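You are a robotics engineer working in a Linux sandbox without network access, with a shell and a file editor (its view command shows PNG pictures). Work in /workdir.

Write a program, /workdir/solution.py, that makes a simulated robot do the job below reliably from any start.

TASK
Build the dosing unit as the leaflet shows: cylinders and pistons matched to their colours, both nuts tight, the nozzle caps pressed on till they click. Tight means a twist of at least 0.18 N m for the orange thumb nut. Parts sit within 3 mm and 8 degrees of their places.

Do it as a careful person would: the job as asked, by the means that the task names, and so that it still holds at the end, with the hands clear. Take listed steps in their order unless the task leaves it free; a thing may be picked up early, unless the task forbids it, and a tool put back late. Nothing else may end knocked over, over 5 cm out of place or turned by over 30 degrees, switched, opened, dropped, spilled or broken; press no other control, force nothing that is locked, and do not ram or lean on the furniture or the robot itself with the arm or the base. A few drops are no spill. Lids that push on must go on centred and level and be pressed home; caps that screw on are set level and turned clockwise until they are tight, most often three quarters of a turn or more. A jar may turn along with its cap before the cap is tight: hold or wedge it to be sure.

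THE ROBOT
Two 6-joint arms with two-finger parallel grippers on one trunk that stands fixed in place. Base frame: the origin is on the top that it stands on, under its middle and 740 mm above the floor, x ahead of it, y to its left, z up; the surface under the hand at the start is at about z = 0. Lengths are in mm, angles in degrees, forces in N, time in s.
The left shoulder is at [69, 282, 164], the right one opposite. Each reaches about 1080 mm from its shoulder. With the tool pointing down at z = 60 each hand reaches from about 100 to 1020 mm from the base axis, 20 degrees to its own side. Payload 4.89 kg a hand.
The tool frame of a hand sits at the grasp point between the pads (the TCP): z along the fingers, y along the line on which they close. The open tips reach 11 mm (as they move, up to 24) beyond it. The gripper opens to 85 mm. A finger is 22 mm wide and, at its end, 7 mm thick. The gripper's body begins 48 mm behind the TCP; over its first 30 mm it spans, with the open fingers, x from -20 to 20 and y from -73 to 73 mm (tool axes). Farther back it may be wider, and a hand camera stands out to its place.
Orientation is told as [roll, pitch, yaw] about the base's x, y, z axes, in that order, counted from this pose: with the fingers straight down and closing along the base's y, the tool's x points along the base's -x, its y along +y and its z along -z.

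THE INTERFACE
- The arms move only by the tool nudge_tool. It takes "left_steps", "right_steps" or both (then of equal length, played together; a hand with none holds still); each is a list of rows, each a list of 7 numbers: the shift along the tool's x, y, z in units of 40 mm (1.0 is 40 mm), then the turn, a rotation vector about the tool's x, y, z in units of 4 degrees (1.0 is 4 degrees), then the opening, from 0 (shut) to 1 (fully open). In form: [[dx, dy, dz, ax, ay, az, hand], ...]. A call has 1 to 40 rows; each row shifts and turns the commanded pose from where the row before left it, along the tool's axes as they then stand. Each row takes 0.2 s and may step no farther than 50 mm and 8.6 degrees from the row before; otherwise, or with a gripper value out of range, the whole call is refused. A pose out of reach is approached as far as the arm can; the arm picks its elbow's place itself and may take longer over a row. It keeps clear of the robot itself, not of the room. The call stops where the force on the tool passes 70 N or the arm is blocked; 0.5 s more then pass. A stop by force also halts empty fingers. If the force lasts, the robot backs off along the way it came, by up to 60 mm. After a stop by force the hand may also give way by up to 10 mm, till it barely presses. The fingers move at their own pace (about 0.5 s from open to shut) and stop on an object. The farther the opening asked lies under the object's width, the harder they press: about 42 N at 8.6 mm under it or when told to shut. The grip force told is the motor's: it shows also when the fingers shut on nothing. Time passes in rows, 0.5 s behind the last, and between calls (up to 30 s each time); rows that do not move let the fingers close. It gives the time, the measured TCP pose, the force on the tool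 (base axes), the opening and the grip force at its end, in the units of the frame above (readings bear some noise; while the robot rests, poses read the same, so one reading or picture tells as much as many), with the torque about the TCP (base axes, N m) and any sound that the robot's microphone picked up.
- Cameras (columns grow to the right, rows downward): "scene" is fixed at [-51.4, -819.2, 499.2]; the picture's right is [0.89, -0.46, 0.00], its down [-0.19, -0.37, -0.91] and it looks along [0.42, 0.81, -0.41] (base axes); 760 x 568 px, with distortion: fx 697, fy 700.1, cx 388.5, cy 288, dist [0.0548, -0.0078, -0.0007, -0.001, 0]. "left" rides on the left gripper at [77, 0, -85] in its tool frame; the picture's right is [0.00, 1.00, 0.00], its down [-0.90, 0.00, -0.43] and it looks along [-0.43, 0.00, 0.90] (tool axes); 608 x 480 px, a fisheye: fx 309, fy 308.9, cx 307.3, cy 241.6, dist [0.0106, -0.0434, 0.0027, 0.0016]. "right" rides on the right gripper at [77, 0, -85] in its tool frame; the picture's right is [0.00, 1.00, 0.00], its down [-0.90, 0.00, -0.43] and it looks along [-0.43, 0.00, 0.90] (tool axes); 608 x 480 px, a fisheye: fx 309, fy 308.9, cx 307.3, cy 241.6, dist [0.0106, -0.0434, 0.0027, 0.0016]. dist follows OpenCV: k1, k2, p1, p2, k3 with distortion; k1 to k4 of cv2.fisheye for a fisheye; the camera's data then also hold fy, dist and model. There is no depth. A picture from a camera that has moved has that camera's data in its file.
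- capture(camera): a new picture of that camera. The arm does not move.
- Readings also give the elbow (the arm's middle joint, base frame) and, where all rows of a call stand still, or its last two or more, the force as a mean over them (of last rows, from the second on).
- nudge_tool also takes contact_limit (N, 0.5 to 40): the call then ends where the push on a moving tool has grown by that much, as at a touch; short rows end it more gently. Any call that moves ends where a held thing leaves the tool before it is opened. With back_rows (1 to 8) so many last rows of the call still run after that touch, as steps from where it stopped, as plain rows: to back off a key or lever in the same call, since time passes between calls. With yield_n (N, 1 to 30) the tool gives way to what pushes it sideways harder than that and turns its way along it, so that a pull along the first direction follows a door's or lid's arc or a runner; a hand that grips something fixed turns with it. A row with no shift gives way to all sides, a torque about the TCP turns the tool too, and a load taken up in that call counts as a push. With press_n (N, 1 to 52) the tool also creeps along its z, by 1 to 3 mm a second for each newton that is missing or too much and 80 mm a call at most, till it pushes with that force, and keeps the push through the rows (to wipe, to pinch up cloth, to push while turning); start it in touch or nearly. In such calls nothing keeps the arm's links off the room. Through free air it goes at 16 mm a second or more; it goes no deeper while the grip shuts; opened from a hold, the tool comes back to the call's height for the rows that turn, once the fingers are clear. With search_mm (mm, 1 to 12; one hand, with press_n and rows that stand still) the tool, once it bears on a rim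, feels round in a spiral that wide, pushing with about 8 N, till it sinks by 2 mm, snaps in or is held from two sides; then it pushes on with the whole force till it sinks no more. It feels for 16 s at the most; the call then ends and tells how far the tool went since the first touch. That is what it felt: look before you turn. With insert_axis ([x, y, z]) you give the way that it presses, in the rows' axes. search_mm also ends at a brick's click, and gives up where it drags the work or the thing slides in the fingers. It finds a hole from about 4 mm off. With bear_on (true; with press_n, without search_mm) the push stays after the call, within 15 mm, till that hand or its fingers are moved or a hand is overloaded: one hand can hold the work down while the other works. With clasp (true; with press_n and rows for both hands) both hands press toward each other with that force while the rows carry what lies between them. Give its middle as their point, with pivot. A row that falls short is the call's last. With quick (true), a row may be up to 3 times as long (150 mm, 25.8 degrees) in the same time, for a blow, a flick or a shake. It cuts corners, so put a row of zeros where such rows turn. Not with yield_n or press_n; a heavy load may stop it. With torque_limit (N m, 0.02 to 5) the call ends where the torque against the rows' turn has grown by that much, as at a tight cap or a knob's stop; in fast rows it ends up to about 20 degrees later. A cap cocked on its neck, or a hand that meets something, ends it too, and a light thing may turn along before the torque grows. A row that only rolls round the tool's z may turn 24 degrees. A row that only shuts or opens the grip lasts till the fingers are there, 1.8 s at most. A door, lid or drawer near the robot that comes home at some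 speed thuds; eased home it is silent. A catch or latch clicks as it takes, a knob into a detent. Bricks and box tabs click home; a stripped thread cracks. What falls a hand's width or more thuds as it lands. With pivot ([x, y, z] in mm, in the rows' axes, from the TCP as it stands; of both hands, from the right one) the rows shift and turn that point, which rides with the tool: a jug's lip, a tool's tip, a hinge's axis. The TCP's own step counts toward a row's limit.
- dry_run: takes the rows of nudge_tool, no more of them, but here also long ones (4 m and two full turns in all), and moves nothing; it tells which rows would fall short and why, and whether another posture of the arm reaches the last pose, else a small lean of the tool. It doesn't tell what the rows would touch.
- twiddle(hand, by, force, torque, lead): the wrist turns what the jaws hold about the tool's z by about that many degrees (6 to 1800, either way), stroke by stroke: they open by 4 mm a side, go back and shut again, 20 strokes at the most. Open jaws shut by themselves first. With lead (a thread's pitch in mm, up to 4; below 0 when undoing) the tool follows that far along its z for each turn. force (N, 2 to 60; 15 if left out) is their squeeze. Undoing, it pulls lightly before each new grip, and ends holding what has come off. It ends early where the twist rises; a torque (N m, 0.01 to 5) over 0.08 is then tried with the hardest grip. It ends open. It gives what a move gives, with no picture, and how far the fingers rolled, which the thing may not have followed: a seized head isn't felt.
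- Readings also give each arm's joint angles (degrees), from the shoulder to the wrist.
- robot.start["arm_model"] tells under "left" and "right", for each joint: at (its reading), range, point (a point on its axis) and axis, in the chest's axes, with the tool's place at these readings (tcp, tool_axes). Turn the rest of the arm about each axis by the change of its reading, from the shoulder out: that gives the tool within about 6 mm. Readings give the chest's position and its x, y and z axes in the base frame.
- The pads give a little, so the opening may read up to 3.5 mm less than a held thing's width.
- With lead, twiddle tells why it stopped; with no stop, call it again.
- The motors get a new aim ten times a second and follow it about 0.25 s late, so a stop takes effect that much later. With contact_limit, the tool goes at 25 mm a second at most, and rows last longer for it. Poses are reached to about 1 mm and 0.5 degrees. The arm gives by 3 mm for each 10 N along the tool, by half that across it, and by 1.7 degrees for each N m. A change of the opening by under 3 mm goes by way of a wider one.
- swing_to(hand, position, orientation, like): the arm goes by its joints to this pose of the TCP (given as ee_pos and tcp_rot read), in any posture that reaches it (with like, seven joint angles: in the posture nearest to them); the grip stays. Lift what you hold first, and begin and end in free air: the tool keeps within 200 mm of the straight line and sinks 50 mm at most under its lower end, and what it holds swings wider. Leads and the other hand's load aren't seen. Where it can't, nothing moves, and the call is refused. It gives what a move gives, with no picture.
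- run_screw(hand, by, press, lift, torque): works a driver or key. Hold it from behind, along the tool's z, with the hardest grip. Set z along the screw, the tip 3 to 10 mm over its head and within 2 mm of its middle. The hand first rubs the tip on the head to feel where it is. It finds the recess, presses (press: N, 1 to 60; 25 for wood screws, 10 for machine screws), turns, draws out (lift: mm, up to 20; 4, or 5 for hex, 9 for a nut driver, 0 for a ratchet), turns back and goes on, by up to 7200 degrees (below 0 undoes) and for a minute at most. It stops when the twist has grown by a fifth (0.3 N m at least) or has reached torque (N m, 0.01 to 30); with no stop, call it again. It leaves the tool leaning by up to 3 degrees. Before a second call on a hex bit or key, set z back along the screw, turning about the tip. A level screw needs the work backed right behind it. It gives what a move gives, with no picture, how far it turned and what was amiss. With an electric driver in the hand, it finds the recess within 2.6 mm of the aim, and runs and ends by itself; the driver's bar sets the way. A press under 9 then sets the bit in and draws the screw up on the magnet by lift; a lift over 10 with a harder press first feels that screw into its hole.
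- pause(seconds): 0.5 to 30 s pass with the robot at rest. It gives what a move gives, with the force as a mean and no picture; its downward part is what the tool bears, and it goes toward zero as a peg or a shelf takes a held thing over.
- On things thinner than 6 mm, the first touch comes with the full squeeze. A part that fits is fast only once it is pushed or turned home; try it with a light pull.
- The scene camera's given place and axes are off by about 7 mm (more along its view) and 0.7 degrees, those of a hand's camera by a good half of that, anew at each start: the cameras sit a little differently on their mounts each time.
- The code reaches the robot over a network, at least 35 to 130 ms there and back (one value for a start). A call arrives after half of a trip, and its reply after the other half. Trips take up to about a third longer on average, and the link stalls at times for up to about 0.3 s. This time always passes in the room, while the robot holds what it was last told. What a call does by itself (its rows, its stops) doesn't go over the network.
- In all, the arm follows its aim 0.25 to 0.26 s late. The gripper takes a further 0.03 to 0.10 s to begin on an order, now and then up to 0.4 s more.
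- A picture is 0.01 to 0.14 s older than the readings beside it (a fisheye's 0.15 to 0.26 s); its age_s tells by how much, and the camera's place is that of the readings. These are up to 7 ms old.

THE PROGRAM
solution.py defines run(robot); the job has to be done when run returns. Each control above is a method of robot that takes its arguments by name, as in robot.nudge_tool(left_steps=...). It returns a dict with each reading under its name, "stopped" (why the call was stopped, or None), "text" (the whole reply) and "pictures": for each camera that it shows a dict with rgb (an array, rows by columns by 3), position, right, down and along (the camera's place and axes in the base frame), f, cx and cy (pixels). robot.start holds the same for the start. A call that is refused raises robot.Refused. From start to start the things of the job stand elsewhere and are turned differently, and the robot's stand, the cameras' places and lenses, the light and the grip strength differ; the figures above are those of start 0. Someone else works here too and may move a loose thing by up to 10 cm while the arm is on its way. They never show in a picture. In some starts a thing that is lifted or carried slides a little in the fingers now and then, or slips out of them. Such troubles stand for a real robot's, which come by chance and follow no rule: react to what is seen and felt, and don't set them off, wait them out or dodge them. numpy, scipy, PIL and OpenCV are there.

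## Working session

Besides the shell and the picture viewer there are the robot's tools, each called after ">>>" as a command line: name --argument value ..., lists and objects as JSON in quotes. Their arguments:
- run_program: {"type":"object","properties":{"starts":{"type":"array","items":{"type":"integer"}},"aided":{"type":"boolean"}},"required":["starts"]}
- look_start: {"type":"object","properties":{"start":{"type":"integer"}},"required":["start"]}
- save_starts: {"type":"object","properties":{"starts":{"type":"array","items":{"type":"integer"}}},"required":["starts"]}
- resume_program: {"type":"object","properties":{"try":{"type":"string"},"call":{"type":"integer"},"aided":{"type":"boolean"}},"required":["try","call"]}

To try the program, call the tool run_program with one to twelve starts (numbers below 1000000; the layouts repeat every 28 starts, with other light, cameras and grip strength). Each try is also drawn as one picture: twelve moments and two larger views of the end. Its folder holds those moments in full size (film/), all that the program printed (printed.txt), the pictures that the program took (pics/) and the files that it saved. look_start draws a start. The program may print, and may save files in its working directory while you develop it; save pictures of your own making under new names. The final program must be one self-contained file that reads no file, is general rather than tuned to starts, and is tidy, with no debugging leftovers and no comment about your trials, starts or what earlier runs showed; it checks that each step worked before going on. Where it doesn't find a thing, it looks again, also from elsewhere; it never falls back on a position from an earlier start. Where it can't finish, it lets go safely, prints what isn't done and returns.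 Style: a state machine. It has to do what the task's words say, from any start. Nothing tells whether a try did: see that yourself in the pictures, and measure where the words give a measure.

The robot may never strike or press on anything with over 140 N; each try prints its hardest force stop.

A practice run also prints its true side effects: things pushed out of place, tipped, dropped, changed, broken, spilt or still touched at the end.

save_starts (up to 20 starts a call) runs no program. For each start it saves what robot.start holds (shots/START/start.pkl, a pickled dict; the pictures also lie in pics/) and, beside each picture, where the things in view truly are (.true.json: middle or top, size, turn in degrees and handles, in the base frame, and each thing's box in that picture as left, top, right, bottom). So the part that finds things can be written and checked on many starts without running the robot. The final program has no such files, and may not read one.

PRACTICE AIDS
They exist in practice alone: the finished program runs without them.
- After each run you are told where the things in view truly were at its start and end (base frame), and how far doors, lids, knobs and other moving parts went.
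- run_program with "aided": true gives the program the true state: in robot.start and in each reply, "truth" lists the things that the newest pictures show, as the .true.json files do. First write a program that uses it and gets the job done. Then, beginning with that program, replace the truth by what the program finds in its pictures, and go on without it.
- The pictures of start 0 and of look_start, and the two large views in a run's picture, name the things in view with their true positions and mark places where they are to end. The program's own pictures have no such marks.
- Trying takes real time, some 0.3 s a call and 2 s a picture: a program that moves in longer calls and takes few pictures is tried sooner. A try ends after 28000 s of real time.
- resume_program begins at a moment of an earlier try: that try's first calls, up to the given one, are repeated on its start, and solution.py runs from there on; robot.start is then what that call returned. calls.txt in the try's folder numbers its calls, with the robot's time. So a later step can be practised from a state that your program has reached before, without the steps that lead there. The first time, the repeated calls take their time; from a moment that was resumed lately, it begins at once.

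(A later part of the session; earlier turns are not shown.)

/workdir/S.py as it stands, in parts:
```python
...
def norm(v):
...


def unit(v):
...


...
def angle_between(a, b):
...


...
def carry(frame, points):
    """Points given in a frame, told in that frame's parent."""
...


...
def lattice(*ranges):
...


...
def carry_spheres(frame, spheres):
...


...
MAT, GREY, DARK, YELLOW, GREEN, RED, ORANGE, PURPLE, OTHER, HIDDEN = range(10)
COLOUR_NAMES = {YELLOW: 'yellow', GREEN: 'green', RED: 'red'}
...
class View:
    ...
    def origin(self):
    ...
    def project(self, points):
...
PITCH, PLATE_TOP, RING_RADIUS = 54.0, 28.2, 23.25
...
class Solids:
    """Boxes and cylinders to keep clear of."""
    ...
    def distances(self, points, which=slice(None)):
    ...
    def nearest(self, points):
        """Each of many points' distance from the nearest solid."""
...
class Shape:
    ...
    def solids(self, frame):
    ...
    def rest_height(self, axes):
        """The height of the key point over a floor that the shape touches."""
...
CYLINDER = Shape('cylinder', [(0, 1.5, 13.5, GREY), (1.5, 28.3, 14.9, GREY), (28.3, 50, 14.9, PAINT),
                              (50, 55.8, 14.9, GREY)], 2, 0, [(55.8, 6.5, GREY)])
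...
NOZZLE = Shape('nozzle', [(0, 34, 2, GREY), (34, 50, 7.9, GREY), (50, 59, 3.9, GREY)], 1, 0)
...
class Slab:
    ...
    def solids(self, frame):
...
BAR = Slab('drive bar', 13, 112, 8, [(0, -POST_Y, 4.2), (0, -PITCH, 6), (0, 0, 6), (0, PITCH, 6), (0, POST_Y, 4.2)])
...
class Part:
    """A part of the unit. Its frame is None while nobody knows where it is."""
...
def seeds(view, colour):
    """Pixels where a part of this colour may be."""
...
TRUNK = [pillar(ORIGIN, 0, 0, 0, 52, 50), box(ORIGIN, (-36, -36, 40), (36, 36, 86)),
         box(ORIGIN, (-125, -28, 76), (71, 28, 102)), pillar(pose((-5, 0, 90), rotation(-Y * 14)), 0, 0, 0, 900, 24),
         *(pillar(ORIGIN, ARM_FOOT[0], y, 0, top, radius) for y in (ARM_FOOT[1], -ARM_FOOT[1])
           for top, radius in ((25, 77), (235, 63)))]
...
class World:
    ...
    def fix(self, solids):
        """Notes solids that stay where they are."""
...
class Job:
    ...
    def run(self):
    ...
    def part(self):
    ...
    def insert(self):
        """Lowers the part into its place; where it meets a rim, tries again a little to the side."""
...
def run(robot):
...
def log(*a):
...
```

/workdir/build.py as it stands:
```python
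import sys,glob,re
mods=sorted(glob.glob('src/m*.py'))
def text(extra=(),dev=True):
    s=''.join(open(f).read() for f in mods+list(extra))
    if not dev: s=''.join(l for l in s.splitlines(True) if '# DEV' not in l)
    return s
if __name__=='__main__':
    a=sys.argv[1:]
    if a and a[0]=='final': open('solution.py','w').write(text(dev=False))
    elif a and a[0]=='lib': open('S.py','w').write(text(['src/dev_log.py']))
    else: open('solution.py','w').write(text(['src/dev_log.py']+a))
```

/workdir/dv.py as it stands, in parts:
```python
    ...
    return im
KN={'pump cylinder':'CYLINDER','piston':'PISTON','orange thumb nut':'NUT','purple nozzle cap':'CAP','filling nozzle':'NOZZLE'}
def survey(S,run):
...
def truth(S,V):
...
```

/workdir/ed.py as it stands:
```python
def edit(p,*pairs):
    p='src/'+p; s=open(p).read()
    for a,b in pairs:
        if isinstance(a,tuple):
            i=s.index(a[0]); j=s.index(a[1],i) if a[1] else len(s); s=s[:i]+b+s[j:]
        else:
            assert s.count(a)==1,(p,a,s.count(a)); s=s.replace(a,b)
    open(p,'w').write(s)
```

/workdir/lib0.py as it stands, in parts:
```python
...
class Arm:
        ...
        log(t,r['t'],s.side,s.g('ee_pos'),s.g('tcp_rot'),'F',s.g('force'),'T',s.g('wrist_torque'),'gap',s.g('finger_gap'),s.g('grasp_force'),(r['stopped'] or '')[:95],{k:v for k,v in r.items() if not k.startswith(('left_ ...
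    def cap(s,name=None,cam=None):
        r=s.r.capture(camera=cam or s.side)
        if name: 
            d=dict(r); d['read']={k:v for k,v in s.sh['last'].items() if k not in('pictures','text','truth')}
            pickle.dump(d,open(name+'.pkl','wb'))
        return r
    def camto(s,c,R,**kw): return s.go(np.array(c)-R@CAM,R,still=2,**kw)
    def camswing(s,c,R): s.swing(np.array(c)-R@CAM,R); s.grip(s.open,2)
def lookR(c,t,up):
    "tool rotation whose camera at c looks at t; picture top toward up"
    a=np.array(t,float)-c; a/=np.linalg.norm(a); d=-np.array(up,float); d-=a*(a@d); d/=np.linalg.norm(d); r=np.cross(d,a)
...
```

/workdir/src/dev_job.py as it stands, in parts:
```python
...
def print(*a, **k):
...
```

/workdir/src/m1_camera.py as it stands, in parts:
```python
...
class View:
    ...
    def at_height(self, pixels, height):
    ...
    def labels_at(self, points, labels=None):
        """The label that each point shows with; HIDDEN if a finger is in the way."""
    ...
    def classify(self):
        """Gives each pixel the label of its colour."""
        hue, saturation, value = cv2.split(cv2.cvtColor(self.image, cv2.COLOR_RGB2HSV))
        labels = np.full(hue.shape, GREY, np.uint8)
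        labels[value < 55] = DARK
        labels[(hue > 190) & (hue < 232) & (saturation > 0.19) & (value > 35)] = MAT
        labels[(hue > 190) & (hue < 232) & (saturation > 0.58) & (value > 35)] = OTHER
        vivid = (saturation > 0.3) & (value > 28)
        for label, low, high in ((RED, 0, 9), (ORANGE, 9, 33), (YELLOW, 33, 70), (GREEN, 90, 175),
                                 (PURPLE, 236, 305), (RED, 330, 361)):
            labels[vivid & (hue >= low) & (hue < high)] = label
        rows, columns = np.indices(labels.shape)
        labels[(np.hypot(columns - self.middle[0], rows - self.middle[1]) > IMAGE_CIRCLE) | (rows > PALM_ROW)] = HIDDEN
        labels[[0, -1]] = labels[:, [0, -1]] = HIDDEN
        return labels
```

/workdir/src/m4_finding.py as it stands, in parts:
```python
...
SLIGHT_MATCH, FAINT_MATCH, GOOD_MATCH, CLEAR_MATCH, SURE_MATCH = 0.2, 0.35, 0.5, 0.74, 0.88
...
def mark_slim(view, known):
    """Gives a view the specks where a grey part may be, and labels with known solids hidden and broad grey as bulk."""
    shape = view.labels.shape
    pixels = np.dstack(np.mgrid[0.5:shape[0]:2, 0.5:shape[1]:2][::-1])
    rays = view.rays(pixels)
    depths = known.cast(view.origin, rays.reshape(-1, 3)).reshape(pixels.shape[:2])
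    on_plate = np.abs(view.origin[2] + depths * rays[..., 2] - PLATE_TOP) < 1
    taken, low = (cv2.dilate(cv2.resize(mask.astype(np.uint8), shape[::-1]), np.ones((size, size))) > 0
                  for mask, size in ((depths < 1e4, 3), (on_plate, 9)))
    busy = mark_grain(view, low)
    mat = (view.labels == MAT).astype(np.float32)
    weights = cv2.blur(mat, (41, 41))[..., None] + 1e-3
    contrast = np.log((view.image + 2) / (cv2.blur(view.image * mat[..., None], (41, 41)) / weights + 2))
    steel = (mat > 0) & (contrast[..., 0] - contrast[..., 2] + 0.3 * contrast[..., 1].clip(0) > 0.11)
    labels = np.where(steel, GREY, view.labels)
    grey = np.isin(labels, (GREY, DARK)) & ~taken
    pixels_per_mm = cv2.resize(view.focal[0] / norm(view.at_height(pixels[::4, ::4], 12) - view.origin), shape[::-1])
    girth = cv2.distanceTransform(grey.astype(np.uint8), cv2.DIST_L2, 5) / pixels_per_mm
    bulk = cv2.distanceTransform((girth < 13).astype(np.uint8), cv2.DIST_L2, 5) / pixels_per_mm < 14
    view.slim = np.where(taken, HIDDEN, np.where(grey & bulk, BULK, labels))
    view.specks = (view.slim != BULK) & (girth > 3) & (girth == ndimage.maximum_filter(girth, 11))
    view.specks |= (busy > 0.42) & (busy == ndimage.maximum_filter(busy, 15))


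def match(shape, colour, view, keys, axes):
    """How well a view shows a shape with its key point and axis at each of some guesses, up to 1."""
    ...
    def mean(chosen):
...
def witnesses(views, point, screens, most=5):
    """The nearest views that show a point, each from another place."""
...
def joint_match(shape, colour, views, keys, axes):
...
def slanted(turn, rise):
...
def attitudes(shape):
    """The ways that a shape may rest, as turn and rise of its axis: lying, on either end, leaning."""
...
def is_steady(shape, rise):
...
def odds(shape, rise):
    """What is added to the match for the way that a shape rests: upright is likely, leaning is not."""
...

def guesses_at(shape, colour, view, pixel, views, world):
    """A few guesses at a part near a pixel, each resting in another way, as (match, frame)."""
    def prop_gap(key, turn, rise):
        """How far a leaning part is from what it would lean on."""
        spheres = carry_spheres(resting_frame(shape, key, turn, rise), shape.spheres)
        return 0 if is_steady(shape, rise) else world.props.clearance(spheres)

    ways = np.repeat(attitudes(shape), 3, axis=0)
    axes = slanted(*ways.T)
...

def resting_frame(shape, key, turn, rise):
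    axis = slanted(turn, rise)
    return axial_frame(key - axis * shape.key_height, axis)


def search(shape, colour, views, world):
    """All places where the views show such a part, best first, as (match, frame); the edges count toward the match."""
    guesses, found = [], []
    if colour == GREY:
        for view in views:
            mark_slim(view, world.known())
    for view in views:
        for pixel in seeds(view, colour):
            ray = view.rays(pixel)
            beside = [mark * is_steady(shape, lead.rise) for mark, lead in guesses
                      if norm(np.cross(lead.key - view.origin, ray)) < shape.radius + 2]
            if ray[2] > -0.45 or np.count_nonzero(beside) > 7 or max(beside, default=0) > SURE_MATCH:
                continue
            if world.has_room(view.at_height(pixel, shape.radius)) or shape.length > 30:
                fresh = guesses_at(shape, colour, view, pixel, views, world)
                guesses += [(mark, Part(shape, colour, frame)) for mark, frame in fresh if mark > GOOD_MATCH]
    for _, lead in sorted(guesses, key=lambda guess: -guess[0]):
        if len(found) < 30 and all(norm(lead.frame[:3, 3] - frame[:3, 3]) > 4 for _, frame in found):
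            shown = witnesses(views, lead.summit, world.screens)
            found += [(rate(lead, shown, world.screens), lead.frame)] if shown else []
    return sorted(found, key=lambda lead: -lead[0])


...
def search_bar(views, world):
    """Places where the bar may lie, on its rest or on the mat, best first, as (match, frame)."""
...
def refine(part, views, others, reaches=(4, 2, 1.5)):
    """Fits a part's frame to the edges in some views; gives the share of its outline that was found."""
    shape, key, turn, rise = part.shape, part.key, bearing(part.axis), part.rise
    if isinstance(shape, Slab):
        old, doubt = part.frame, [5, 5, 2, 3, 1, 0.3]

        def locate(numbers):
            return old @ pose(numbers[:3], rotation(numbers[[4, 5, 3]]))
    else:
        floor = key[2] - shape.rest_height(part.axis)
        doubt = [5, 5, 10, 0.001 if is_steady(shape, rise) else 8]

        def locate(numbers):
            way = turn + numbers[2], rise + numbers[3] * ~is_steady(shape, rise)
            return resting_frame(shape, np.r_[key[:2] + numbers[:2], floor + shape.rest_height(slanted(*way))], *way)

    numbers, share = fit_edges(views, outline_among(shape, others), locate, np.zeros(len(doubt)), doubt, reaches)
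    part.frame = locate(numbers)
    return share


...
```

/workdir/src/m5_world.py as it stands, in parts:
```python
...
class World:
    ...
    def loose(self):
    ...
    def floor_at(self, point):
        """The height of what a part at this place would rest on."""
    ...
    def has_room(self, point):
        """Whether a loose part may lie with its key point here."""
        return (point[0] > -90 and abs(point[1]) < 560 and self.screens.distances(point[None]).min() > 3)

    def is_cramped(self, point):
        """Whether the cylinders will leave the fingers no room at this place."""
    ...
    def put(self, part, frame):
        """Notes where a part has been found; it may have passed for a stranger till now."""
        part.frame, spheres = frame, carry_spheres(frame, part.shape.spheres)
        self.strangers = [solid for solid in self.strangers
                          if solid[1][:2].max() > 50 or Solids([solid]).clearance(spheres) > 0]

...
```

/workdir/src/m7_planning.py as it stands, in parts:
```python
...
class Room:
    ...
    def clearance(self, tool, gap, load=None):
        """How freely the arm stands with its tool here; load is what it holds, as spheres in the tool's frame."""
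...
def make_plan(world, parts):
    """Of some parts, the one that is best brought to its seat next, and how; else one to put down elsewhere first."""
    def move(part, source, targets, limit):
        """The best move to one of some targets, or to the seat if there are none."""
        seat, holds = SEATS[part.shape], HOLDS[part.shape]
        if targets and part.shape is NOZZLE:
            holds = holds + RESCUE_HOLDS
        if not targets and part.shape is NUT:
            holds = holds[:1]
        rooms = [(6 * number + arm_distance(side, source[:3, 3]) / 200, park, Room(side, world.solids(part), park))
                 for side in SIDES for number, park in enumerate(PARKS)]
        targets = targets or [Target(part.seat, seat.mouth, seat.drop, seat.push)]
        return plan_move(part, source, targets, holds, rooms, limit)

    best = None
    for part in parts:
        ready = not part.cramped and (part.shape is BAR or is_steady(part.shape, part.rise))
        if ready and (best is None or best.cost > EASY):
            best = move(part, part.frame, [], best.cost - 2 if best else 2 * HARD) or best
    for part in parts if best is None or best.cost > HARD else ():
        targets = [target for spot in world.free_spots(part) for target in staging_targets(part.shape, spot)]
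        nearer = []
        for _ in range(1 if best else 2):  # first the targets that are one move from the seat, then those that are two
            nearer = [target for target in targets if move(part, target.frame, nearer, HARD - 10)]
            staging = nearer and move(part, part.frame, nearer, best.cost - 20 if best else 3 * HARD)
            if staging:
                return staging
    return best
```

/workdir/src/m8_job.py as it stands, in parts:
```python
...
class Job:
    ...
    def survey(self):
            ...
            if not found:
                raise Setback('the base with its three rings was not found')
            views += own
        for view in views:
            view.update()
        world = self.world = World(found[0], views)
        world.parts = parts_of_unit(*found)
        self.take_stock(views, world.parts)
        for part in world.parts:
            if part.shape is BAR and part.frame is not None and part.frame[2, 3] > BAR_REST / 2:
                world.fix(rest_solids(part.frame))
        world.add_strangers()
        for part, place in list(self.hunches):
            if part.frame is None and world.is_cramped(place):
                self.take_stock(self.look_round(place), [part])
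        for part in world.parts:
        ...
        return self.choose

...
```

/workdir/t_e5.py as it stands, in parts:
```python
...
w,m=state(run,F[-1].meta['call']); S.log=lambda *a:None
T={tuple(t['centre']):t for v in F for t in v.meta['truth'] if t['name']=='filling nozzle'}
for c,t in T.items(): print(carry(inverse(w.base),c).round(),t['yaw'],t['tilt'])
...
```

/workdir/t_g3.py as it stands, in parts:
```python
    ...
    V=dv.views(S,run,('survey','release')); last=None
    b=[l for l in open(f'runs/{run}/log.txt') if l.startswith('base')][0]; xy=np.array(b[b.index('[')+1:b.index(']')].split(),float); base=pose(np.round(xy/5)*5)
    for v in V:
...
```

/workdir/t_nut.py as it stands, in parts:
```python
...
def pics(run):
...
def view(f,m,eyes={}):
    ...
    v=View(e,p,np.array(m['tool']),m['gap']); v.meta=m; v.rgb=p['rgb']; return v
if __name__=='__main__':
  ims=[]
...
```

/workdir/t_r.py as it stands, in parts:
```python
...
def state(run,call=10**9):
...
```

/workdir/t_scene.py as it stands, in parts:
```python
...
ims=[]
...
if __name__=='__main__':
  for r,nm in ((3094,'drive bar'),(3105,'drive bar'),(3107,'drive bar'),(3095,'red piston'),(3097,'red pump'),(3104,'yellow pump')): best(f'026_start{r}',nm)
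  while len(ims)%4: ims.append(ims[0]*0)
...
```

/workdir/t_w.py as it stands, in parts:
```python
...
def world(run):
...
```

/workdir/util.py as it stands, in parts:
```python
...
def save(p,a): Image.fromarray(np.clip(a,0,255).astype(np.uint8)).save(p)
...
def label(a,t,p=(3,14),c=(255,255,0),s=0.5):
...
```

```bash
cd /workdir; python3 - <<'E'
from t_scene import *
import t_scene
P=pics('026_start3099')
for f,m in P:
    for x in m['truth']:
        if 'filling' in x['name'] and x['centre'][1]>400:
            v=view(f,m); u=v.project(x['centre']).astype(int); print(m['call'],m['tag'],x['centre'],x['yaw'],x['tilt'],v.origin.round(),u)
            u=np.clip(u,[65,55],[543,425]); ims.append(label(cv2.resize(v.rgb[u[1]-55:u[1]+55,u[0]-65:u[0]+65],None,fx=2.5,fy=2.5,interpolation=cv2.INTER_CUBIC),f'{m["call"]}',s=.5))
del ims[4:]
k=0
for f,m in pics('026_start3107'):
    if m['tag']=='recover' and k<4:
        k+=1; v=view(f,m); ims.append(label(cv2.resize(v.rgb[:,20:587],(325,275)),f'3107 {m["call"]}',s=.5)); print(m['call'],[(x['name'][:5],x['centre'],x['tilt']) for x in m['truth'] if 'pump' in x['name']])
while len(ims)%4: ims.append(ims[0]*0)
save('v/p.png',np.vstack([np.hstack(ims[i:i+4]) for i in range(0,len(ims),4)]))
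E
```

```text
413 recover [386.0, 475.0, 6.0] 90.0 90 [244.  14. 210.] [529 -77]
418 find [386.0, 475.0, 6.0] 90.0 90 [306. -22. 223.] [ 365 -142]
420 find [386.0, 475.0, 6.0] 90.0 90 [309. -87. 226.] [265 471]
422 find [386.0, 475.0, 6.0] 90.0 90 [276. -58. 225.] [640 245]
424 hover [386.0, 475.0, 6.0] 90.0 90 [ 191. -223.  193.] [663 304]
429 grasp [386.0, 475.0, 6.0] 90.0 90 [ 190. -223.  144.] [674 310]
432 check_hold [386.0, 475.0, 6.0] 90.0 90 [271.   2. 158.] [227 485]
437 release [386.0, 475.0, 6.0] 90.0 90 [272.   3. 184.] [230 471]
440 find [386.0, 475.0, 6.0] 90.0 90 [269. 111. 219.] [ 407 -133]
442 find [386.0, 475.0, 6.0] 90.0 90 [267.  48. 219.] [228 442]
444 find [386.0, 475.0, 6.0] 90.0 90 [237.  79. 219.] [603 270]
447 hover [386.0, 475.0, 6.0] 90.0 90 [147.  68. 109.] [608 263]
452 grasp [386.0, 475.0, 6.0] 90.0 90 [146.  66.  61.] [612 297]
455 check_hold [386.0, 475.0, 6.0] 90.0 90 [296. -53. 259.] [159 600]
461 release [386.0, 475.0, 6.0] 90.0 90 [295. -55. 264.] [158 600]
464 find [386.0, 475.0, 6.0] 90.0 90 [278. 407. 439.] [351 180]
466 find [386.0, 475.0, 6.0] 90.0 90 [421. 376. 440.] [376  83]
468 find [386.0, 475.0, 6.0] 90.0 90 [416. 146. 440.] [511 105]
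470 find [386.0, 475.0, 6.0] 90.0 90 [239. 129. 439.] [508 208]
472 find [386.0, 475.0, 6.0] 90.0 90 [272. 117. 440.] [150 268]
475 find [386.0, 475.0, 6.0] 90.0 90 [ 277. -405.  444.] [633 207]
477 find [386.0, 475.0, 6.0] 90.0 90 [ 418. -375.  446.] [636 159]
479 find [386.0, 475.0, 6.0] 90.0 90 [ 417. -148.  447.] [601 140]
481 find [386.0, 475.0, 6.0] 90.0 90 [ 237. -126.  446.] [584 216]
483 find [386.0, 475.0, 6.0] 90.0 90 [ 272. -117.  446.] [ 206 -126]
486 find [386.0, 475.0, 6.0] 90.0 90 [217. 341. 428.] [395 220]
488 find [386.0, 475.0, 6.0] 90.0 90 [357. 311. 430.] [421 129]
490 find [386.0, 475.0, 6.0] 90.0 90 [359.  81. 430.] [538 145]
492 find [386.0, 475.0, 6.0] 90.0 90 [179.  61. 431.] [527 241]
494 find [386.0, 475.0, 6.0] 90.0 90 [213.  54. 429.] [112 281]
497 find [386.0, 475.0, 6.0] 90.0 90 [ 218. -342.  434.] [622 229]
499 find [386.0, 475.0, 6.0] 90.0 90 [ 358. -312.  433.] [629 178]
501 find [386.0, 475.0, 6.0] 90.0 90 [356. -83. 435.] [587 162]
503 find [386.0, 475.0, 6.0] 90.0 90 [178. -62. 434.] [565 243]
505 find [386.0, 475.0, 6.0] 90.0 90 [212. -52. 437.] [ 249 -132]
507 find [386.0, 475.0, 6.0] 90.0 90 [ 355. -485.  227.] [ 321 -146]
509 find [386.0, 475.0, 6.0] 90.0 90 [ 360. -550.  225.] [297 519]
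511 find [386.0, 475.0, 6.0] 90.0 90 [ 326. -518.  224.] [686 228]
513 find [386.0, 475.0, 6.0] 90.0 90 [ 348. -455.  225.] [ 323 -146]
515 find [386.0, 475.0, 6.0] 90.0 90 [ 352. -518.  225.] [293 518]
517 find [386.0, 475.0, 6.0] 90.0 90 [ 317. -489.  224.] [682 231]
519 find [386.0, 475.0, 6.0] 90.0 90 [ 411. -218.  225.] [ 295 -146]
521 find [386.0, 475.0, 6.0] 90.0 90 [ 413. -282.  225.] [318 498]
523 find [386.0, 475.0, 6.0] 90.0 90 [ 380. -252.  225.] [674 199]
525 hover [386.0, 475.0, 6.0] 90.0 90 [ 354. -479.  196.] [ 356 -143]
527 find [386.0, 475.0, 6.0] 90.0 90 [ 356. -477.  225.] [ 321 -146]
529 find [386.0, 475.0, 6.0] 90.0 90 [ 359. -542.  226.] [298 518]
531 find [386.0, 475.0, 6.0] 90.0 90 [ 324. -513.  225.] [684 228]
534 find [386.0, 475.0, 6.0] 90.0 90 [253. 374. 419.] [377 200]
536 find [386.0, 475.0, 6.0] 90.0 90 [393. 341. 418.] [405 103]
538 find [386.0, 475.0, 6.0] 90.0 90 [392. 110. 419.] [530 125]
540 find [386.0, 475.0, 6.0] 90.0 90 [214.  91. 416.] [524 227]
542 find [386.0, 475.0, 6.0] 90.0 90 [247.  82. 420.] [131 281]
545 find [386.0, 475.0, 6.0] 90.0 90 [ 253. -372.  425.] [629 218]
547 find [386.0, 475.0, 6.0] 90.0 90 [ 393. -342.  424.] [636 168]
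549 find [386.0, 475.0, 6.0] 90.0 90 [ 393. -111.  426.] [598 150]
551 find [386.0, 475.0, 6.0] 90.0 90 [213. -92. 426.] [579 230]
553 find [386.0, 475.0, 6.0] 90.0 90 [247. -83. 426.] [ 221 -131]
63 [('red p', [285.0, 116.0, 28.0], 0), ('green', [272.0, -44.0, 28.0], 0), ('yello', [363.0, -92.0, 43.0], 89)]
83 [('red p', [285.0, 116.0, 28.0], 0), ('green', [376.0, -109.0, 85.0], 1), ('yello', [363.0, -92.0, 43.0], 89)]
110 [('red p', [377.0, -56.0, 84.0], 0), ('green', [272.0, -43.0, 28.0], 0), ('yello', [363.0, -92.0, 43.0], 90)]
131 [('red p', [375.0, -56.0, 84.0], 2), ('green', [272.0, -43.0, 28.0], 0), ('yello', [363.0, -93.0, 43.0], 90)]
```

View /workdir/v/p.png

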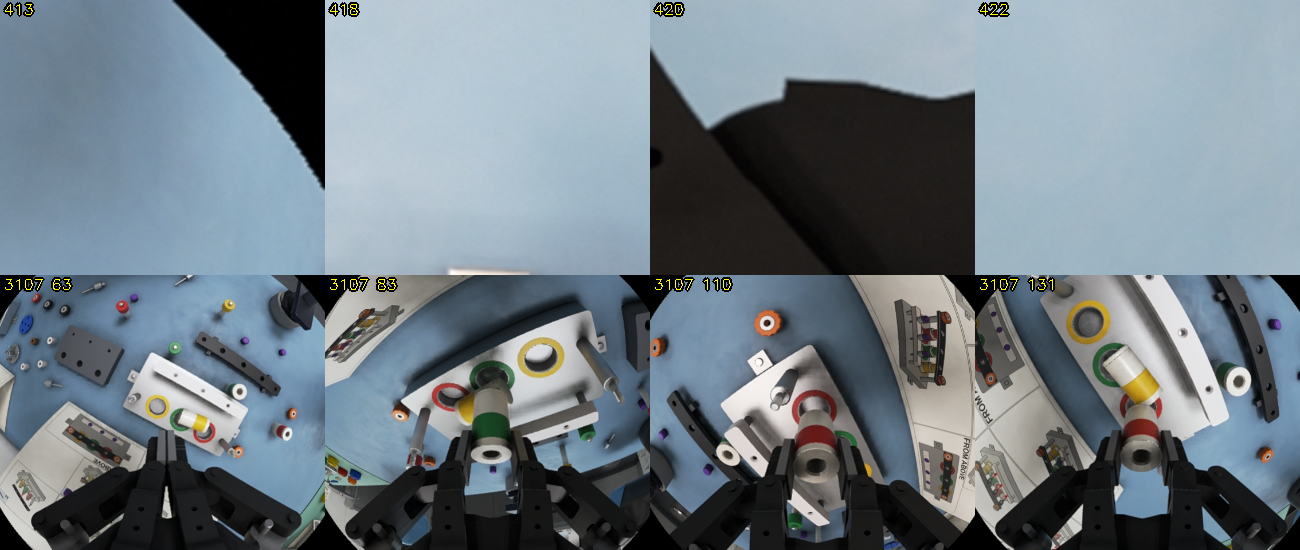

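```bash
cd /workdir; cat > /tmp/a.py <<'E'
from t_scene import *
P=pics('026_start3099')
for f,m in P:
    if m['call'] in (464,466,486,536):
        v=view(f,m); u=v.project([386,475,6]).astype(int)
        u=np.clip(u,[40,34],[543,425]); ims.append(label(cv2.resize(v.rgb[u[1]-34:u[1]+34,u[0]-40:u[0]+40],None,fx=4,fy=4,interpolation=cv2.INTER_CUBIC),f'{m["call"]}',s=.5))
save('v/p.png',np.hstack(ims))
E
PYTHONPATH=. python3 /tmp/a.py; grep -E 'lead nozzle.* 4[67][0-9]\.[0-9]* +7\.9' runs/026_start3099/log.txt | grep -E '\[(3[6-9]|4[0-2])' | head
```

```text
   lead nozzle 0.15 [406.83 472.32   7.9 ] [-0.98 -0.18  0.  ]
   lead nozzle 0.11 [422.66 473.51   7.9 ] [0.99 0.15 0.  ]Traceback (most recent call last):
  File "/tmp/a.py", line 1, in <module>
    from t_scene import *
  File "/workdir/t_scene.py", line 2, in <module>
    from t_nut import *
  File "/workdir/t_nut.py", line 2, in <module>
    from util import *
  File "/workdir/util.py", line 1, in <module>
    import numpy as np, cv2, json, pickle, glob, os
ModuleNotFoundError: No module named 'cv2'
```

View /workdir/v/p.png

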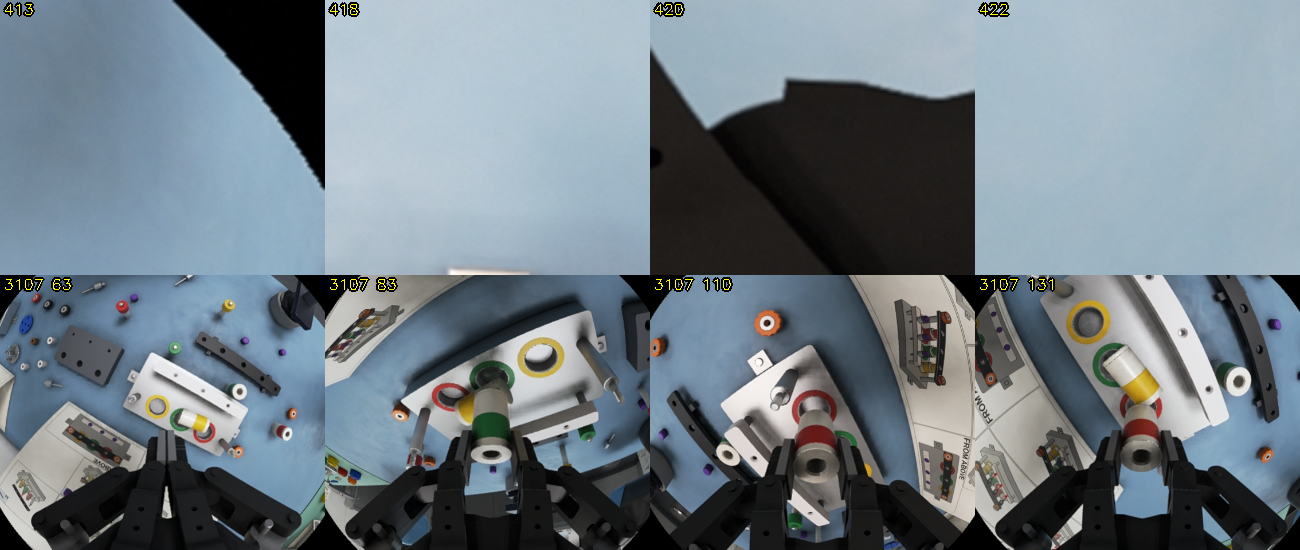

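```bash
cd /workdir; python3 - < /tmp/a.py
```

```text
(no output)
```

View /workdir/v/p.png

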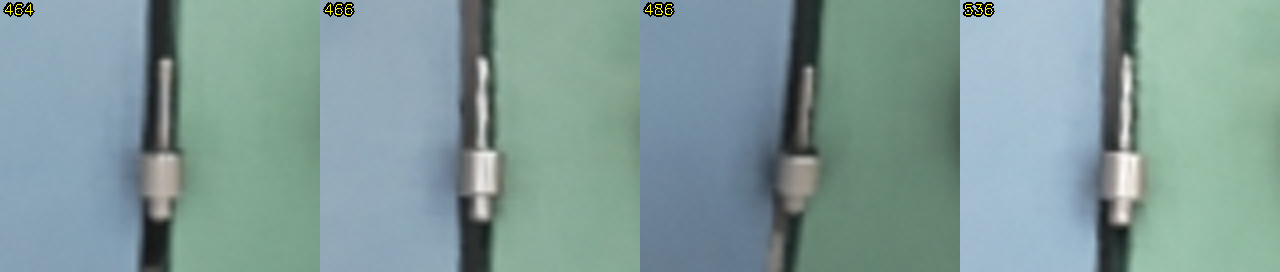

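```bash
cd /workdir; cat > t_case.py <<'E'
import sys,t_r
from t_nut import *
NAMES={'cylinder':'pump cylinder','piston':'piston','nut':'orange thumb nut','cap':'purple nozzle cap','nozzle':'filling nozzle','drive bar':'black drive bar'}
def groups(run):
    "consecutive find pictures of one state: (calls)"
    ends=[int(l.split()[-1]) for l in open(f'runs/{run}/log.txt') if l.startswith('** find done')]
    P=pics(run); out=[]; last=0
    for e in ends:
        g=[]
        for f,m in reversed([p for p in P if last<p[1]['call']<=e]):
            if m['tag']!='find': break
            g.insert(0,(f,m))
        last=e
        if g: out.append(g)
    return out
def setup(run,g):
    w,m=t_r.state(run,g[0][1]['call'])
    lost=w.parts[m['part']]; lost.frame=None
    if lost.seated:
        lost.seated=False; w.fixtures=[s for s in w.fixtures if not any(np.allclose(s[0],t[0],atol=3) and np.allclose(s[1],t[1]) for t in lost.shape.solids(lost.seat))]; w.fix([])
    return w,lost,[view(f,m) for f,m in g]
def truths(V,part):
    nm=NAMES[part.shape.name]; T={}
    for v in V:
        for x in v.meta['truth']:
            if x['name'].endswith(nm) and (part.colour not in COLOUR_NAMES or x['name'].startswith(COLOUR_NAMES[part.colour])): T[tuple(x['centre'])]=x
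    return list(T.values())
def report(run,g,n=2):
    w,p,V=setup(run,g); t=time.time()
    L=search_bar(V,w) if p.shape is BAR else search(p.shape,p.colour,V,w)
    taken=Solids(TRUNK+[s for o in w.parts for s in o.solids]); T=truths(V,p)
    L=[(m,f) for m,f in L if taken.distances(carry(f,Z*p.shape.key_height)[None]).min()>=.6*p.shape.radius]
    s=f'{run[-4:]} {g[0][1]["call"]} n{len(g)} {p} {time.time()-t:.0f}s'
    for m,f in L[:n]:
        c=carry(f,Z*p.shape.length/2); x=min(T,key=lambda x:norm(c-x['centre'])) if T else None
        s+=f' | {m:.2f} {c.round()} tilt {angle_between(f[:3,2],Z):.0f}'+(f' err {norm(c-x["centre"]):.1f}/{x["tilt"]}' if x else '')
    print(s,flush=True); return w,p,V,L
import time
if __name__=='__main__':
    S.log=lambda *a:None
    for a in sys.argv[1:]:
        run,*cs=a.split(':'); run=glob.glob(f'runs/*{run}')[-1][5:] if '_' not in run else run
        for g in groups(run):
            if not cs or any(g[0][1]['call']<=int(c)<=g[-1][1]['call'] for c in cs): report(run,g)
E
python3 - <<'E'
from ed import edit
edit('m4_finding.py',("    labels = np.where(steel, GREY, view.labels)\n","    greenish = (view.labels == GREY) & (view.image[..., 1] > 1.15 * view.image[..., 0])  # the next table's mat\n    labels = np.where(steel, GREY, np.where(greenish, MAT, view.labels))\n"))
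E
python3 build.py lib; timeout 550 python3 t_case.py 3099:464:486:536 3097:100 3102:360 2>&1 | tail
```

```text
3099 464 n10 nozzle 12s | 0.75 [385. 471.   8.] tilt 90 err 4.7/90 | 0.50 [385. 471.   8.] tilt 90 err 5.0/90
3099 486 n10 nozzle 10s | 0.82 [386. 473.   8.] tilt 90 err 2.5/90 | 0.77 [386. 473.   8.] tilt 90 err 2.9/90
3099 534 n10 nozzle 13s | 0.89 [385. 474.   8.] tilt 90 err 2.4/90 | 0.59 [410. 470.   8.] tilt 90 err 24.9/90
3097 98 n3 red cylinder 1s | 0.29 [ 428. -234.   28.] tilt 0 err 167.2/127 | 0.19 [ 429. -235.   15.] tilt 90 err 168.6/127
3102 358 n3 nut 1s | 0.80 [383.  40.   9.] tilt 180 err 2.2/170 | 0.64 [383.  40.   9.] tilt 0 err 2.2/170
```

```bash
cd /workdir; cat > /tmp/a.py <<'E'
from t_nut import *
import t_r
ims=[]
for run in sorted(glob.glob('runs/025*')+glob.glob('runs/026*'))[::2]:
    run=run[5:]; P=pics(run); last={m['side']:m['correction'] for f,m in P}
    f,m=[p for p in P if p[1]['side']=='left'][0]; m['correction']=last['left']; v=view(f,m)
    g=lattice(np.arange(150,600,10.),np.arange(490,620,10.),[0.]); u=v.project(g).astype(int); u=u[(u>0).all(1)&(u[:,0]<608)&(u[:,1]<300)]
    h=cv2.cvtColor(v.image,cv2.COLOR_RGB2HSV)[u[:,1],u[:,0]]
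    print(run[-4:],np.percentile(h,[10,50,90],axis=0).T.round(2).tolist())
    ims.append(cv2.resize(v.rgb,None,fx=.42,fy=.42))
save('v/p.png',np.vstack([np.hstack(ims[:4]),np.hstack(ims[4:8])]))
w,m=t_r.state('026_start3099')
for s in w.strangers:
    if s[0][1,3]>400: print(s[0][:3,3].round(),s[1].round())
E
python3 - < /tmp/a.py | cut -c1-200 | sed -E 's/([0-9]\.[0-9]{2})[0-9]+/\1/g'
```

```text
3080 [[173.78, 181.2, 209.28], [0.21, 0.29, 0.39], [60.59, 119.08, 141.34]]
3082 [[206.08, 207.3, 208.94], [0.27, 0.34, 0.37], [133.14, 143.58, 159.56]]
3084 [[206.79, 208.29, 209.99], [0.3, 0.36, 0.38], [123.04, 136.8, 147.64]]
3087 [[207.63, 209.87, 211.16], [0.33, 0.38, 0.39], [117.21, 130.68, 143.56]]
3091 [[159.32, 161.29, 208.96], [0.25, 0.29, 0.37], [60.37, 113.38, 140.25]]
3094 [[206.27, 207.55, 208.54], [0.3, 0.33, 0.35], [128.53, 143.58, 165.55]]
3097 [[160.68, 162.94, 209.73], [0.25, 0.28, 0.37], [62.34, 113.59, 137.28]]
3102 [[159.97, 162.12, 208.92], [0.26, 0.28, 0.35], [62.28, 100.48, 125.33]]
3105 [[207.3, 208.42, 209.8], [0.32, 0.37, 0.39], [119.79, 133.5, 144.79]]
[387. 546. 142.] [ 74. 300. 142.]
[249. 578.  68.] [36. 27. 68.]
```

View /workdir/v/p.png

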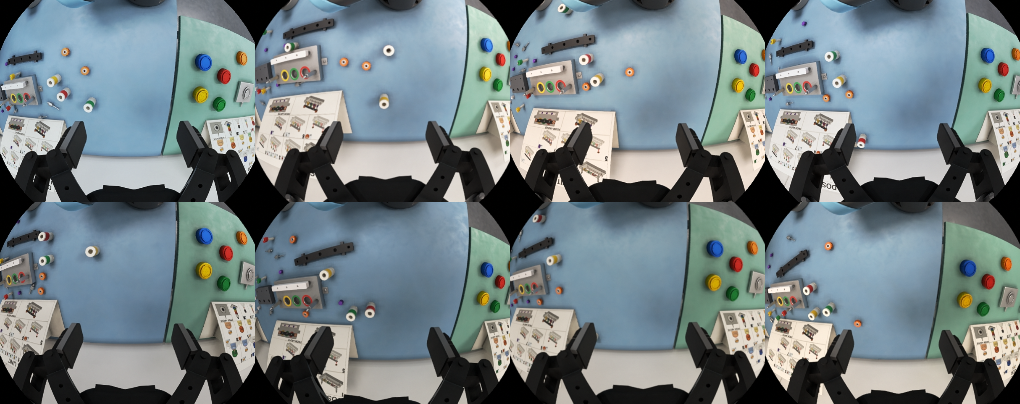

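```bash
cd /workdir; sed -n 1,78p src/m2_edges.py; cat > t_reg.py <<'E'
# survey regression: marks and errors of all parts
import sys,t_w,dv,S,time,pickle
from S import *
for run in sys.argv[1:]:
    t=time.time(); job,w,V=t_w.world(run); T=dv.truth(S,V); errs=[]
    for p in w.parts:
        if p.shape is BAR:
            x=[x for v in V for x in v.meta['truth'] if 'drive bar' in x['name']][0]; errs.append(round(float(norm(p.key-x['centre'])),1) if p.frame is not None else None); continue
        c=[(norm(f+a*s.length/2-carry(p.frame,Z*s.length/2)),angle_between(a,p.axis)) for s,col,f,a in T if s is p.shape and (col==p.colour or s is NOZZLE)] if p.frame is not None else None
        errs.append(round(float(min(c)[0]),1) if c else None)
        if c and p.shape is not NOZZLE and min(c)[1]>10: errs[-1]=f'{errs[-1]}/{min(c)[1]:.0f}'
    print(run,f'{time.time()-t:.0f}s',errs,'hunches',len(job.hunches),'strangers',len(w.strangers),flush=True)
E
```

```text
# ---------------------------------------------------------------- fitting models to edges

def snap_to_edges(view, points, tangents, reach):
    """Finds the picture's edge within reach pixels across each point of a model's outline.

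    Gives the edges' pixels, the directions across them and a weight for each.
    """
    pixels = view.project(points)
    along = unit(view.project(points + 0.1 * tangents) - pixels)
    normals = np.stack([-along[:, 1], along[:, 0]], 1)
    steps = np.arange(-reach - 1, reach + 1.01, 0.25)
    strips = (pixels[:, None] + steps[:, None] * normals[:, None]).astype(np.float32)
    shades = cv2.remap(view.image, strips[..., 0], strips[..., 1], cv2.INTER_CUBIC,
                       borderMode=cv2.BORDER_REPLICATE)
    slope = norm(shades[:, 4:] - shades[:, :-4]) / np.sqrt(shades.mean((1, 2)).clip(0) + 5)[:, None]
    steps = steps[3:-3]
    before, here, after = slope[:, :-2], slope[:, 1:-1], slope[:, 2:]
    peaks = np.sqrt(here) * (here >= before) * (here >= after) * np.exp(-0.7 * (steps / reach) ** 2)
    best = np.arange(len(points)), peaks.argmax(1)
    bend = np.minimum(before[best] - 2 * here[best] + after[best], -1e-6)
    offsets = steps[best[1]] + 0.125 * np.clip((before[best] - after[best]) / bend, -2, 2)
    weights = np.clip(here[best] / 0.9 - 0.2, 0, 1) * (peaks[best] > 0)
    weights *= view.labels_at(points) != HIDDEN
    return pixels + offsets[:, None] * normals, normals, weights


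def sharpness(views, outline, frame):
    """How well a model's outline in some frame lies on edges in the views, up to 1."""
    marks = [np.zeros(5)]
    for view in views:
        points, tangents = outline(view, frame)
        if len(points):
            edges, _, weights = snap_to_edges(view, carry(frame, points), tangents @ frame[:3, :3].T, 3)
            marks.append(np.sqrt(weights) * np.exp(-(norm(edges - view.project(carry(frame, points))) / 2) ** 2))
    return np.concatenate(marks).mean()


def fit_edges(views, outline, locate, start, doubt, reaches):
    """Adjusts some numbers till a rigid model's outline lies on the edges in the views.

    outline(view, frame) gives the points and tangents that show, in the model's frame, and
    locate(numbers) gives that frame. doubt tells how far each number may stray from its start.
    Gives the numbers, and the share of the outline that found its edge.
    """
    start = np.asarray(start, float)
    numbers, share = start, 0.0
    for reach in reaches:
        frame, found = locate(numbers), []
        for view in views:
            points, tangents = outline(view, frame)
            shown = view.labels_at(carry(frame, points)) != HIDDEN
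            if shown.any():
                edges = snap_to_edges(view, carry(frame, points[shown]), tangents[shown] @ frame[:3, :3].T, reach)
                found.append((view, points[shown], *edges))
        if not found:
            break

        def misses(trial):
            frame = locate(trial)
            return np.concatenate([((view.project(carry(frame, points)) - edges) * normals).sum(1)
                                   for view, points, edges, normals, _ in found])

        weights = np.concatenate([item[-1] for item in found])
        slack = max(0.5, reach / 4)

        def residuals(trial):
            miss = misses(trial) / slack
            return np.r_[np.sign(miss) * np.sqrt(weights * np.log1p(miss ** 2)), (trial - start) / doubt]

        numbers = least_squares(residuals, numbers, x_scale=np.minimum(doubt, 3), xtol=1e-4, max_nfev=15).x
        share = float(np.mean((np.abs(misses(numbers)) < 0.8) * (weights > 0.15)))
    return numbers, share


# ---------------------------------------------------------------- the unit's base
```

```bash
cd /workdir; rm -rf old/src_026; cp -r src old/src_026; python3 - <<'E'
from ed import edit
edit('m1_camera.py',("        labels[(hue > 190) & (hue < 232) & (saturation > 0.19) & (value > 35)] = MAT\n",
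"        labels[(hue > 150) & (hue < 232) & (saturation > 0.19) & (value > 35)] = MAT  # the next table's is green\n"))
edit('m4_finding.py',
("    greenish = (view.labels == GREY) & (view.image[..., 1] > 1.15 * view.image[..., 0])  # the next table's mat\n    labels = np.where(steel, GREY, np.where(greenish, MAT, view.labels))\n","    labels = np.where(steel, GREY, view.labels)\n"),
(("def guesses_at(","def resting_frame"),'''def scatter(guess, steps, random):
    """Some numbers, and many others round them."""
    return guess + np.r_[np.zeros((1, len(guess))), steps * random.normal(size=(59, len(guess)))]


def improve(shape, colour, views, guess, floor, needed):
    """Moves a guess (key point, turn, rise) about till it matches best; it stays on the floor, if there is one.

    Gives a list with the match and the frame, which is empty if the match is less than needed.
    """
    random, steps = np.random.default_rng(0), np.array([1, 1, 1, 3, 3 * ~is_steady(shape, guess[4])])
    for spread in (3, 2.5, 1.8, 1.2, 0.7):
        trials = scatter(guess, spread * steps, random)
        axes = slanted(*trials[:, 3:].T)
        if floor is not None:
            trials[:, 2] = floor + shape.rest_height(axes)
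        marks = joint_match(shape, colour, views, trials[:, :3], axes) + odds(shape, guess[4])
        guess = trials[marks.argmax()]
        if spread < 2 and marks.max() < needed:
            return []
    return [(marks.max(), resting_frame(shape, guess[:3], *guess[3:]))]


def guesses_at(shape, colour, view, pixel, views, world):
    """A few guesses at a part near a pixel, each resting in another way, as (match, frame)."""
    def is_possible(frame, slack):
        """Whether there is room for the part, and something to lean on if it leans."""
        part = Part(shape, colour, frame)
        return world.has_room(part.key) and (is_steady(shape, part.rise) or
                                             -slack < world.props.clearance(carry_spheres(frame, shape.spheres)) < 7)

    ways = np.repeat(attitudes(shape), 3, axis=0)
    axes = slanted(*ways.T)
    floors = world.floor_at(view.at_height(pixel, PLATE_TOP + shape.radius)) * is_steady(shape, ways[:, 1])
    keys = view.at_height(pixel, (floors + shape.rest_height(axes))[:, None])
    keys += unit((keys - view.origin) * [1, 1, 0]) * np.resize([0, 0.35, 0.8], len(keys))[:, None] * shape.radius
    marks = match(shape, colour, view, keys, axes) + odds(shape, ways[:, 1])
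    leaders, found = [], []
    for index in np.argsort(-marks):
        key, (turn, rise) = keys[index], ways[index]
        if marks[index] < 0.15 or len(leaders) == 4:
            break
        is_new = all(axes[index] @ axes[other] < 0.85 or ways[other, 1] != rise == shape.lying for other in leaders)
        if is_new and is_possible(resting_frame(shape, key, turn, rise), 30):
            leaders.append(index)
            shown = witnesses(views, key + shape.radius * Z, world.screens)
            if shown and joint_match(shape, colour, shown, key[None], axes[index, None])[0] > 0.05:
                needed = max([GOOD_MATCH] + [mark for mark, _ in found]) - 0.2
                better = improve(shape, colour, shown, np.r_[key, turn, rise], floors[index], needed)
                found += [guess for guess in better if is_possible(guess[1], 6)]
    return found


def guesses_aloft(shape, colour, view, pixel, views, world):
    """Guesses at a painted part that rests on other things in any way: the other views tell how high it is."""
    places = view.at_height(pixel, np.arange(6, 120, 2.0)[:, None])
    balls = places[:, None] + 0.6 * shape.radius * np.r_[np.eye(3), -np.eye(3)]
    key = places[sum((other.labels_at(balls) == colour).mean(1) for other in views).argmax()]
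    shown, found = witnesses(views, key + shape.radius * Z, world.screens), []
    if len(shown) > 1 and world.has_room(key):
        ways = lattice(np.arange(0, 360, 20.0), np.arange(-78, 83, 20))
        axes = slanted(*ways.T)
        marks = joint_match(shape, colour, shown, np.tile(key, (len(ways), 1)), axes)
        for _ in range(3):
            index = marks.argmax()
            if marks[index] > SLIGHT_MATCH:
                found += improve(shape, colour, shown, np.r_[key, ways[index]], None, FAINT_MATCH)
            marks[axes @ axes[index] > 0.7] = 0
    return found


'''),
("""                fresh = guesses_at(shape, colour, view, pixel, views, world)
""","""                fresh = guesses_at(shape, colour, view, pixel, views, world)
                if colour != GREY and max(beside + [mark for mark, _ in fresh], default=0) < CLEAR_MATCH:
                    fresh += guesses_aloft(shape, colour, view, pixel, views, world)
"""),
("""        floor = key[2] - shape.rest_height(part.axis)
        doubt = [5, 5, 10, 0.001 if is_steady(shape, rise) else 8]

        def locate(numbers):
            way = turn + numbers[2], rise + numbers[3] * ~is_steady(shape, rise)
            return resting_frame(shape, np.r_[key[:2] + numbers[:2], floor + shape.rest_height(slanted(*way))], *way)
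""","""        free, doubt = ~is_steady(shape, rise), [5, 5, 1.5, 10, 8]

        def locate(numbers):
            return resting_frame(shape, key + numbers[:3] * [1, 1, free], turn + numbers[3], rise + numbers[4] * free)
"""),
)
edit('m5_world.py',("(point[0] > -90 and abs(point[1]) < 560 and self.screens.distances(point[None]).min() > 3)","point[0] > -90 and -560 < point[1] < self.base[1, 3] + 600 and self.screens.nearest(point[None])[0] > 3"),
("        part.frame, spheres = frame, carry_spheres(frame, part.shape.spheres)\n","        part.frame, spheres = frame, carry_spheres(frame, part.shape.spheres)\n        part.cramped = self.is_cramped(part.key)\n"))
edit('m8_job.py',("""        for part in world.parts:
            part.cramped = part.frame is not None and world.is_cramped(part.key)
""",""))
edit('m7_planning.py',("        ready = not part.cramped and (part.shape is BAR or is_steady(part.shape, part.rise))","        ready = part.shape is world.loose[0].shape and (part.shape is BAR or is_steady(part.shape, part.rise))"))
E
python3 build.py lib; timeout 550 python3 t_case.py 3099:464:486 3097 3102:360 3095:217 3104:127 2>&1 | tail -20
```

```text
3099 464 n10 nozzle 9s | 0.39 [ 323. -224.   36.] tilt 90 err 70.7/0 | 0.31 [ 322. -229.   36.] tilt 90 err 75.5/0
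3099 486 n10 nozzle 8s | 0.37 [ 352. -507.    8.] tilt 90 err 353.8/0 | 0.36 [ 356. -502.    8.] tilt 90 err 350.1/0
3097 98 n3 red cylinder 2s | 0.26 [ 428. -233.   28.] tilt 0 err 166.3/127 | 0.25 [ 420. -225.   29.] tilt 42 err 158.6/127
3097 105 n10 red cylinder 9s | 0.12 [362. -66.  56.] tilt 0 err 73.1/127 | 0.08 [358. -62.  56.] tilt 0 err 76.8/127
3097 127 n10 red cylinder 10s | 0.24 [383. -61.  56.] tilt 0 err 54.8/127 | 0.22 [354. -60.  56.] tilt 0 err 80.7/127
3097 149 n10 red cylinder 10s | 0.22 [ 421. -223.   15.] tilt 90 err 157.3/127 | 0.08 [357. -64.  56.] tilt 0 err 77.5/127
3102 358 n3 nut 1s | 0.81 [383.  40.   9.] tilt 180 err 2.2/170 | 0.65 [383.  40.   9.] tilt 0 err 2.2/170
3095 217 n3 red piston 2s | 0.53 [328. -22.  38.] tilt 84 err 37.9/84 | 0.53 [339.  15.  38.] tilt 84 err 1.2/84
3104 127 n3 red cylinder 1s | 0.17 [437.  -5.  56.] tilt 0 err 20.3/0 | 0.13 [430. -13.  56.] tilt 180 err 18.7/0
```

```bash
cd /workdir; python3 - <<'E'
import re
s=open('t_case.py').read()
s=s.replace("    lost=w.parts[m['part']]; lost.frame=None\n","""    name=None
    for l in open(f'runs/{run}/log.txt'):
        if l.startswith('** ') or l.startswith('=='):
            if l.startswith('** find done') and int(l.split()[-1])>=g[-1][1]['call']: break
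            name=None
        if l.startswith('   lead') and not name: name=re.match(r'   lead ([a-z ]+?) -?\\d',l).group(1)
    lost=w.parts[m['part']]
    if name and str(lost)!=name: lost=min([p for p in w.parts if str(p)==name],key=lambda p:(p.frame is not None,p.seated))
    lost.frame=None
""").replace("import sys,t_r","import sys,t_r,re")
open('t_case.py','w').write(s)
E
cat > /tmp/a.py <<'E'
from t_case import *
S.log=lambda *a:None
run='026_start3099'; g=[g for g in groups(run) if g[0][1]['call']==464][0]; w,p,V=setup(run,g)
v=V[0]; u=v.project(lattice(np.arange(300,450,10.),np.arange(490,530,10.),[0.])).astype(int)
print(np.percentile(cv2.cvtColor(v.image,cv2.COLOR_RGB2HSV)[u[:,1],u[:,0]],[10,50,90],axis=0).T, w.base[:3,3])
run='026_start3097'; g=groups(run)[0]; w,p,V=setup(run,g); print(p,truths(V,p))
ims=[]
for v in V:
    u=v.project([430,-67,29]).astype(int); sl=np.s_[u[1]-60:u[1]+60,u[0]-70:u[0]+70]
    ims.append(cv2.resize(np.vstack([v.image[sl].clip(0,255).astype(np.uint8),dv.PAL[v.labels[sl]]]),None,fx=3,fy=3,interpolation=cv2.INTER_NEAREST))
    for px in seeds(v,RED):
        if norm(px-u)<50:
            print(px,[(round(m,2),carry(f,Z*39).round(),f[:3,2]) for m,f in guesses_aloft(CYLINDER,RED,v,px,V,w)])
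            places=v.at_height(px,np.arange(6,120,2.0)[:,None]); balls=places[:,None]+9*np.r_[np.eye(3),-np.eye(3)]
            vo=sum((o.labels_at(balls)==RED).mean(1) for o in V); k=places[vo.argmax()]; print('  key',k,vo.max(),len(witnesses(V,k+15*Z,w.screens)),w.has_room(k),w.screens.nearest(k[None]))
save('v/p.png',np.hstack(ims))
E
python3 - < /tmp/a.py
```

```text
[[167.39 169.54 172.56]
 [  0.26   0.28   0.3 ]
 [118.65 124.18 131.58]] [ 375.11 -160.11    0.  ]
red cylinder [{'name': 'red pump cylinder', 'centre': [430.0, -67.0, 29.0], 'size': [30.0, 30.0, 56.0], 'yaw': -116.0, 'tilt': 127, 'foot_top_z': [-4.0, 62.0]}]
[420.28 175.14] [(np.float64(0.55), array([452., -70.,  -0.]), array([ 0.85, -0.27, -0.46])), (np.float64(0.4), array([454., -72.,  10.]), array([-0.79,  0.38, -0.48])), (np.float64(0.44), array([451., -72.,   3.]), array([-0.96, -0.11,  0.24]))]
  key [456.34 -72.96   6.  ] 2.0 3 True [26.39]
[184.24 137.63] [(np.float64(0.61), array([448., -70.,   9.]), array([ 0.8 , -0.27, -0.54])), (np.float64(0.45), array([451., -73.,   3.]), array([-0.98, -0.15,  0.15])), (np.float64(0.41), array([454., -71.,   7.]), array([-0.78,  0.52, -0.35]))]
  key [454.24 -71.09   8.  ] 2.0 3 True [28.94]
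[282.76 263.95] [(np.float64(0.41), array([461., -71.,   8.]), array([ 0.57, -0.13,  0.81])), (np.float64(0.39), array([461., -73.,   5.]), array([-0.78,  0.26, -0.57])), (np.float64(0.41), array([466., -73.,   2.]), array([-0.57, -0.13, -0.81]))]
  key [461.15 -72.86   6.  ] 2.0 3 True [21.74]
```

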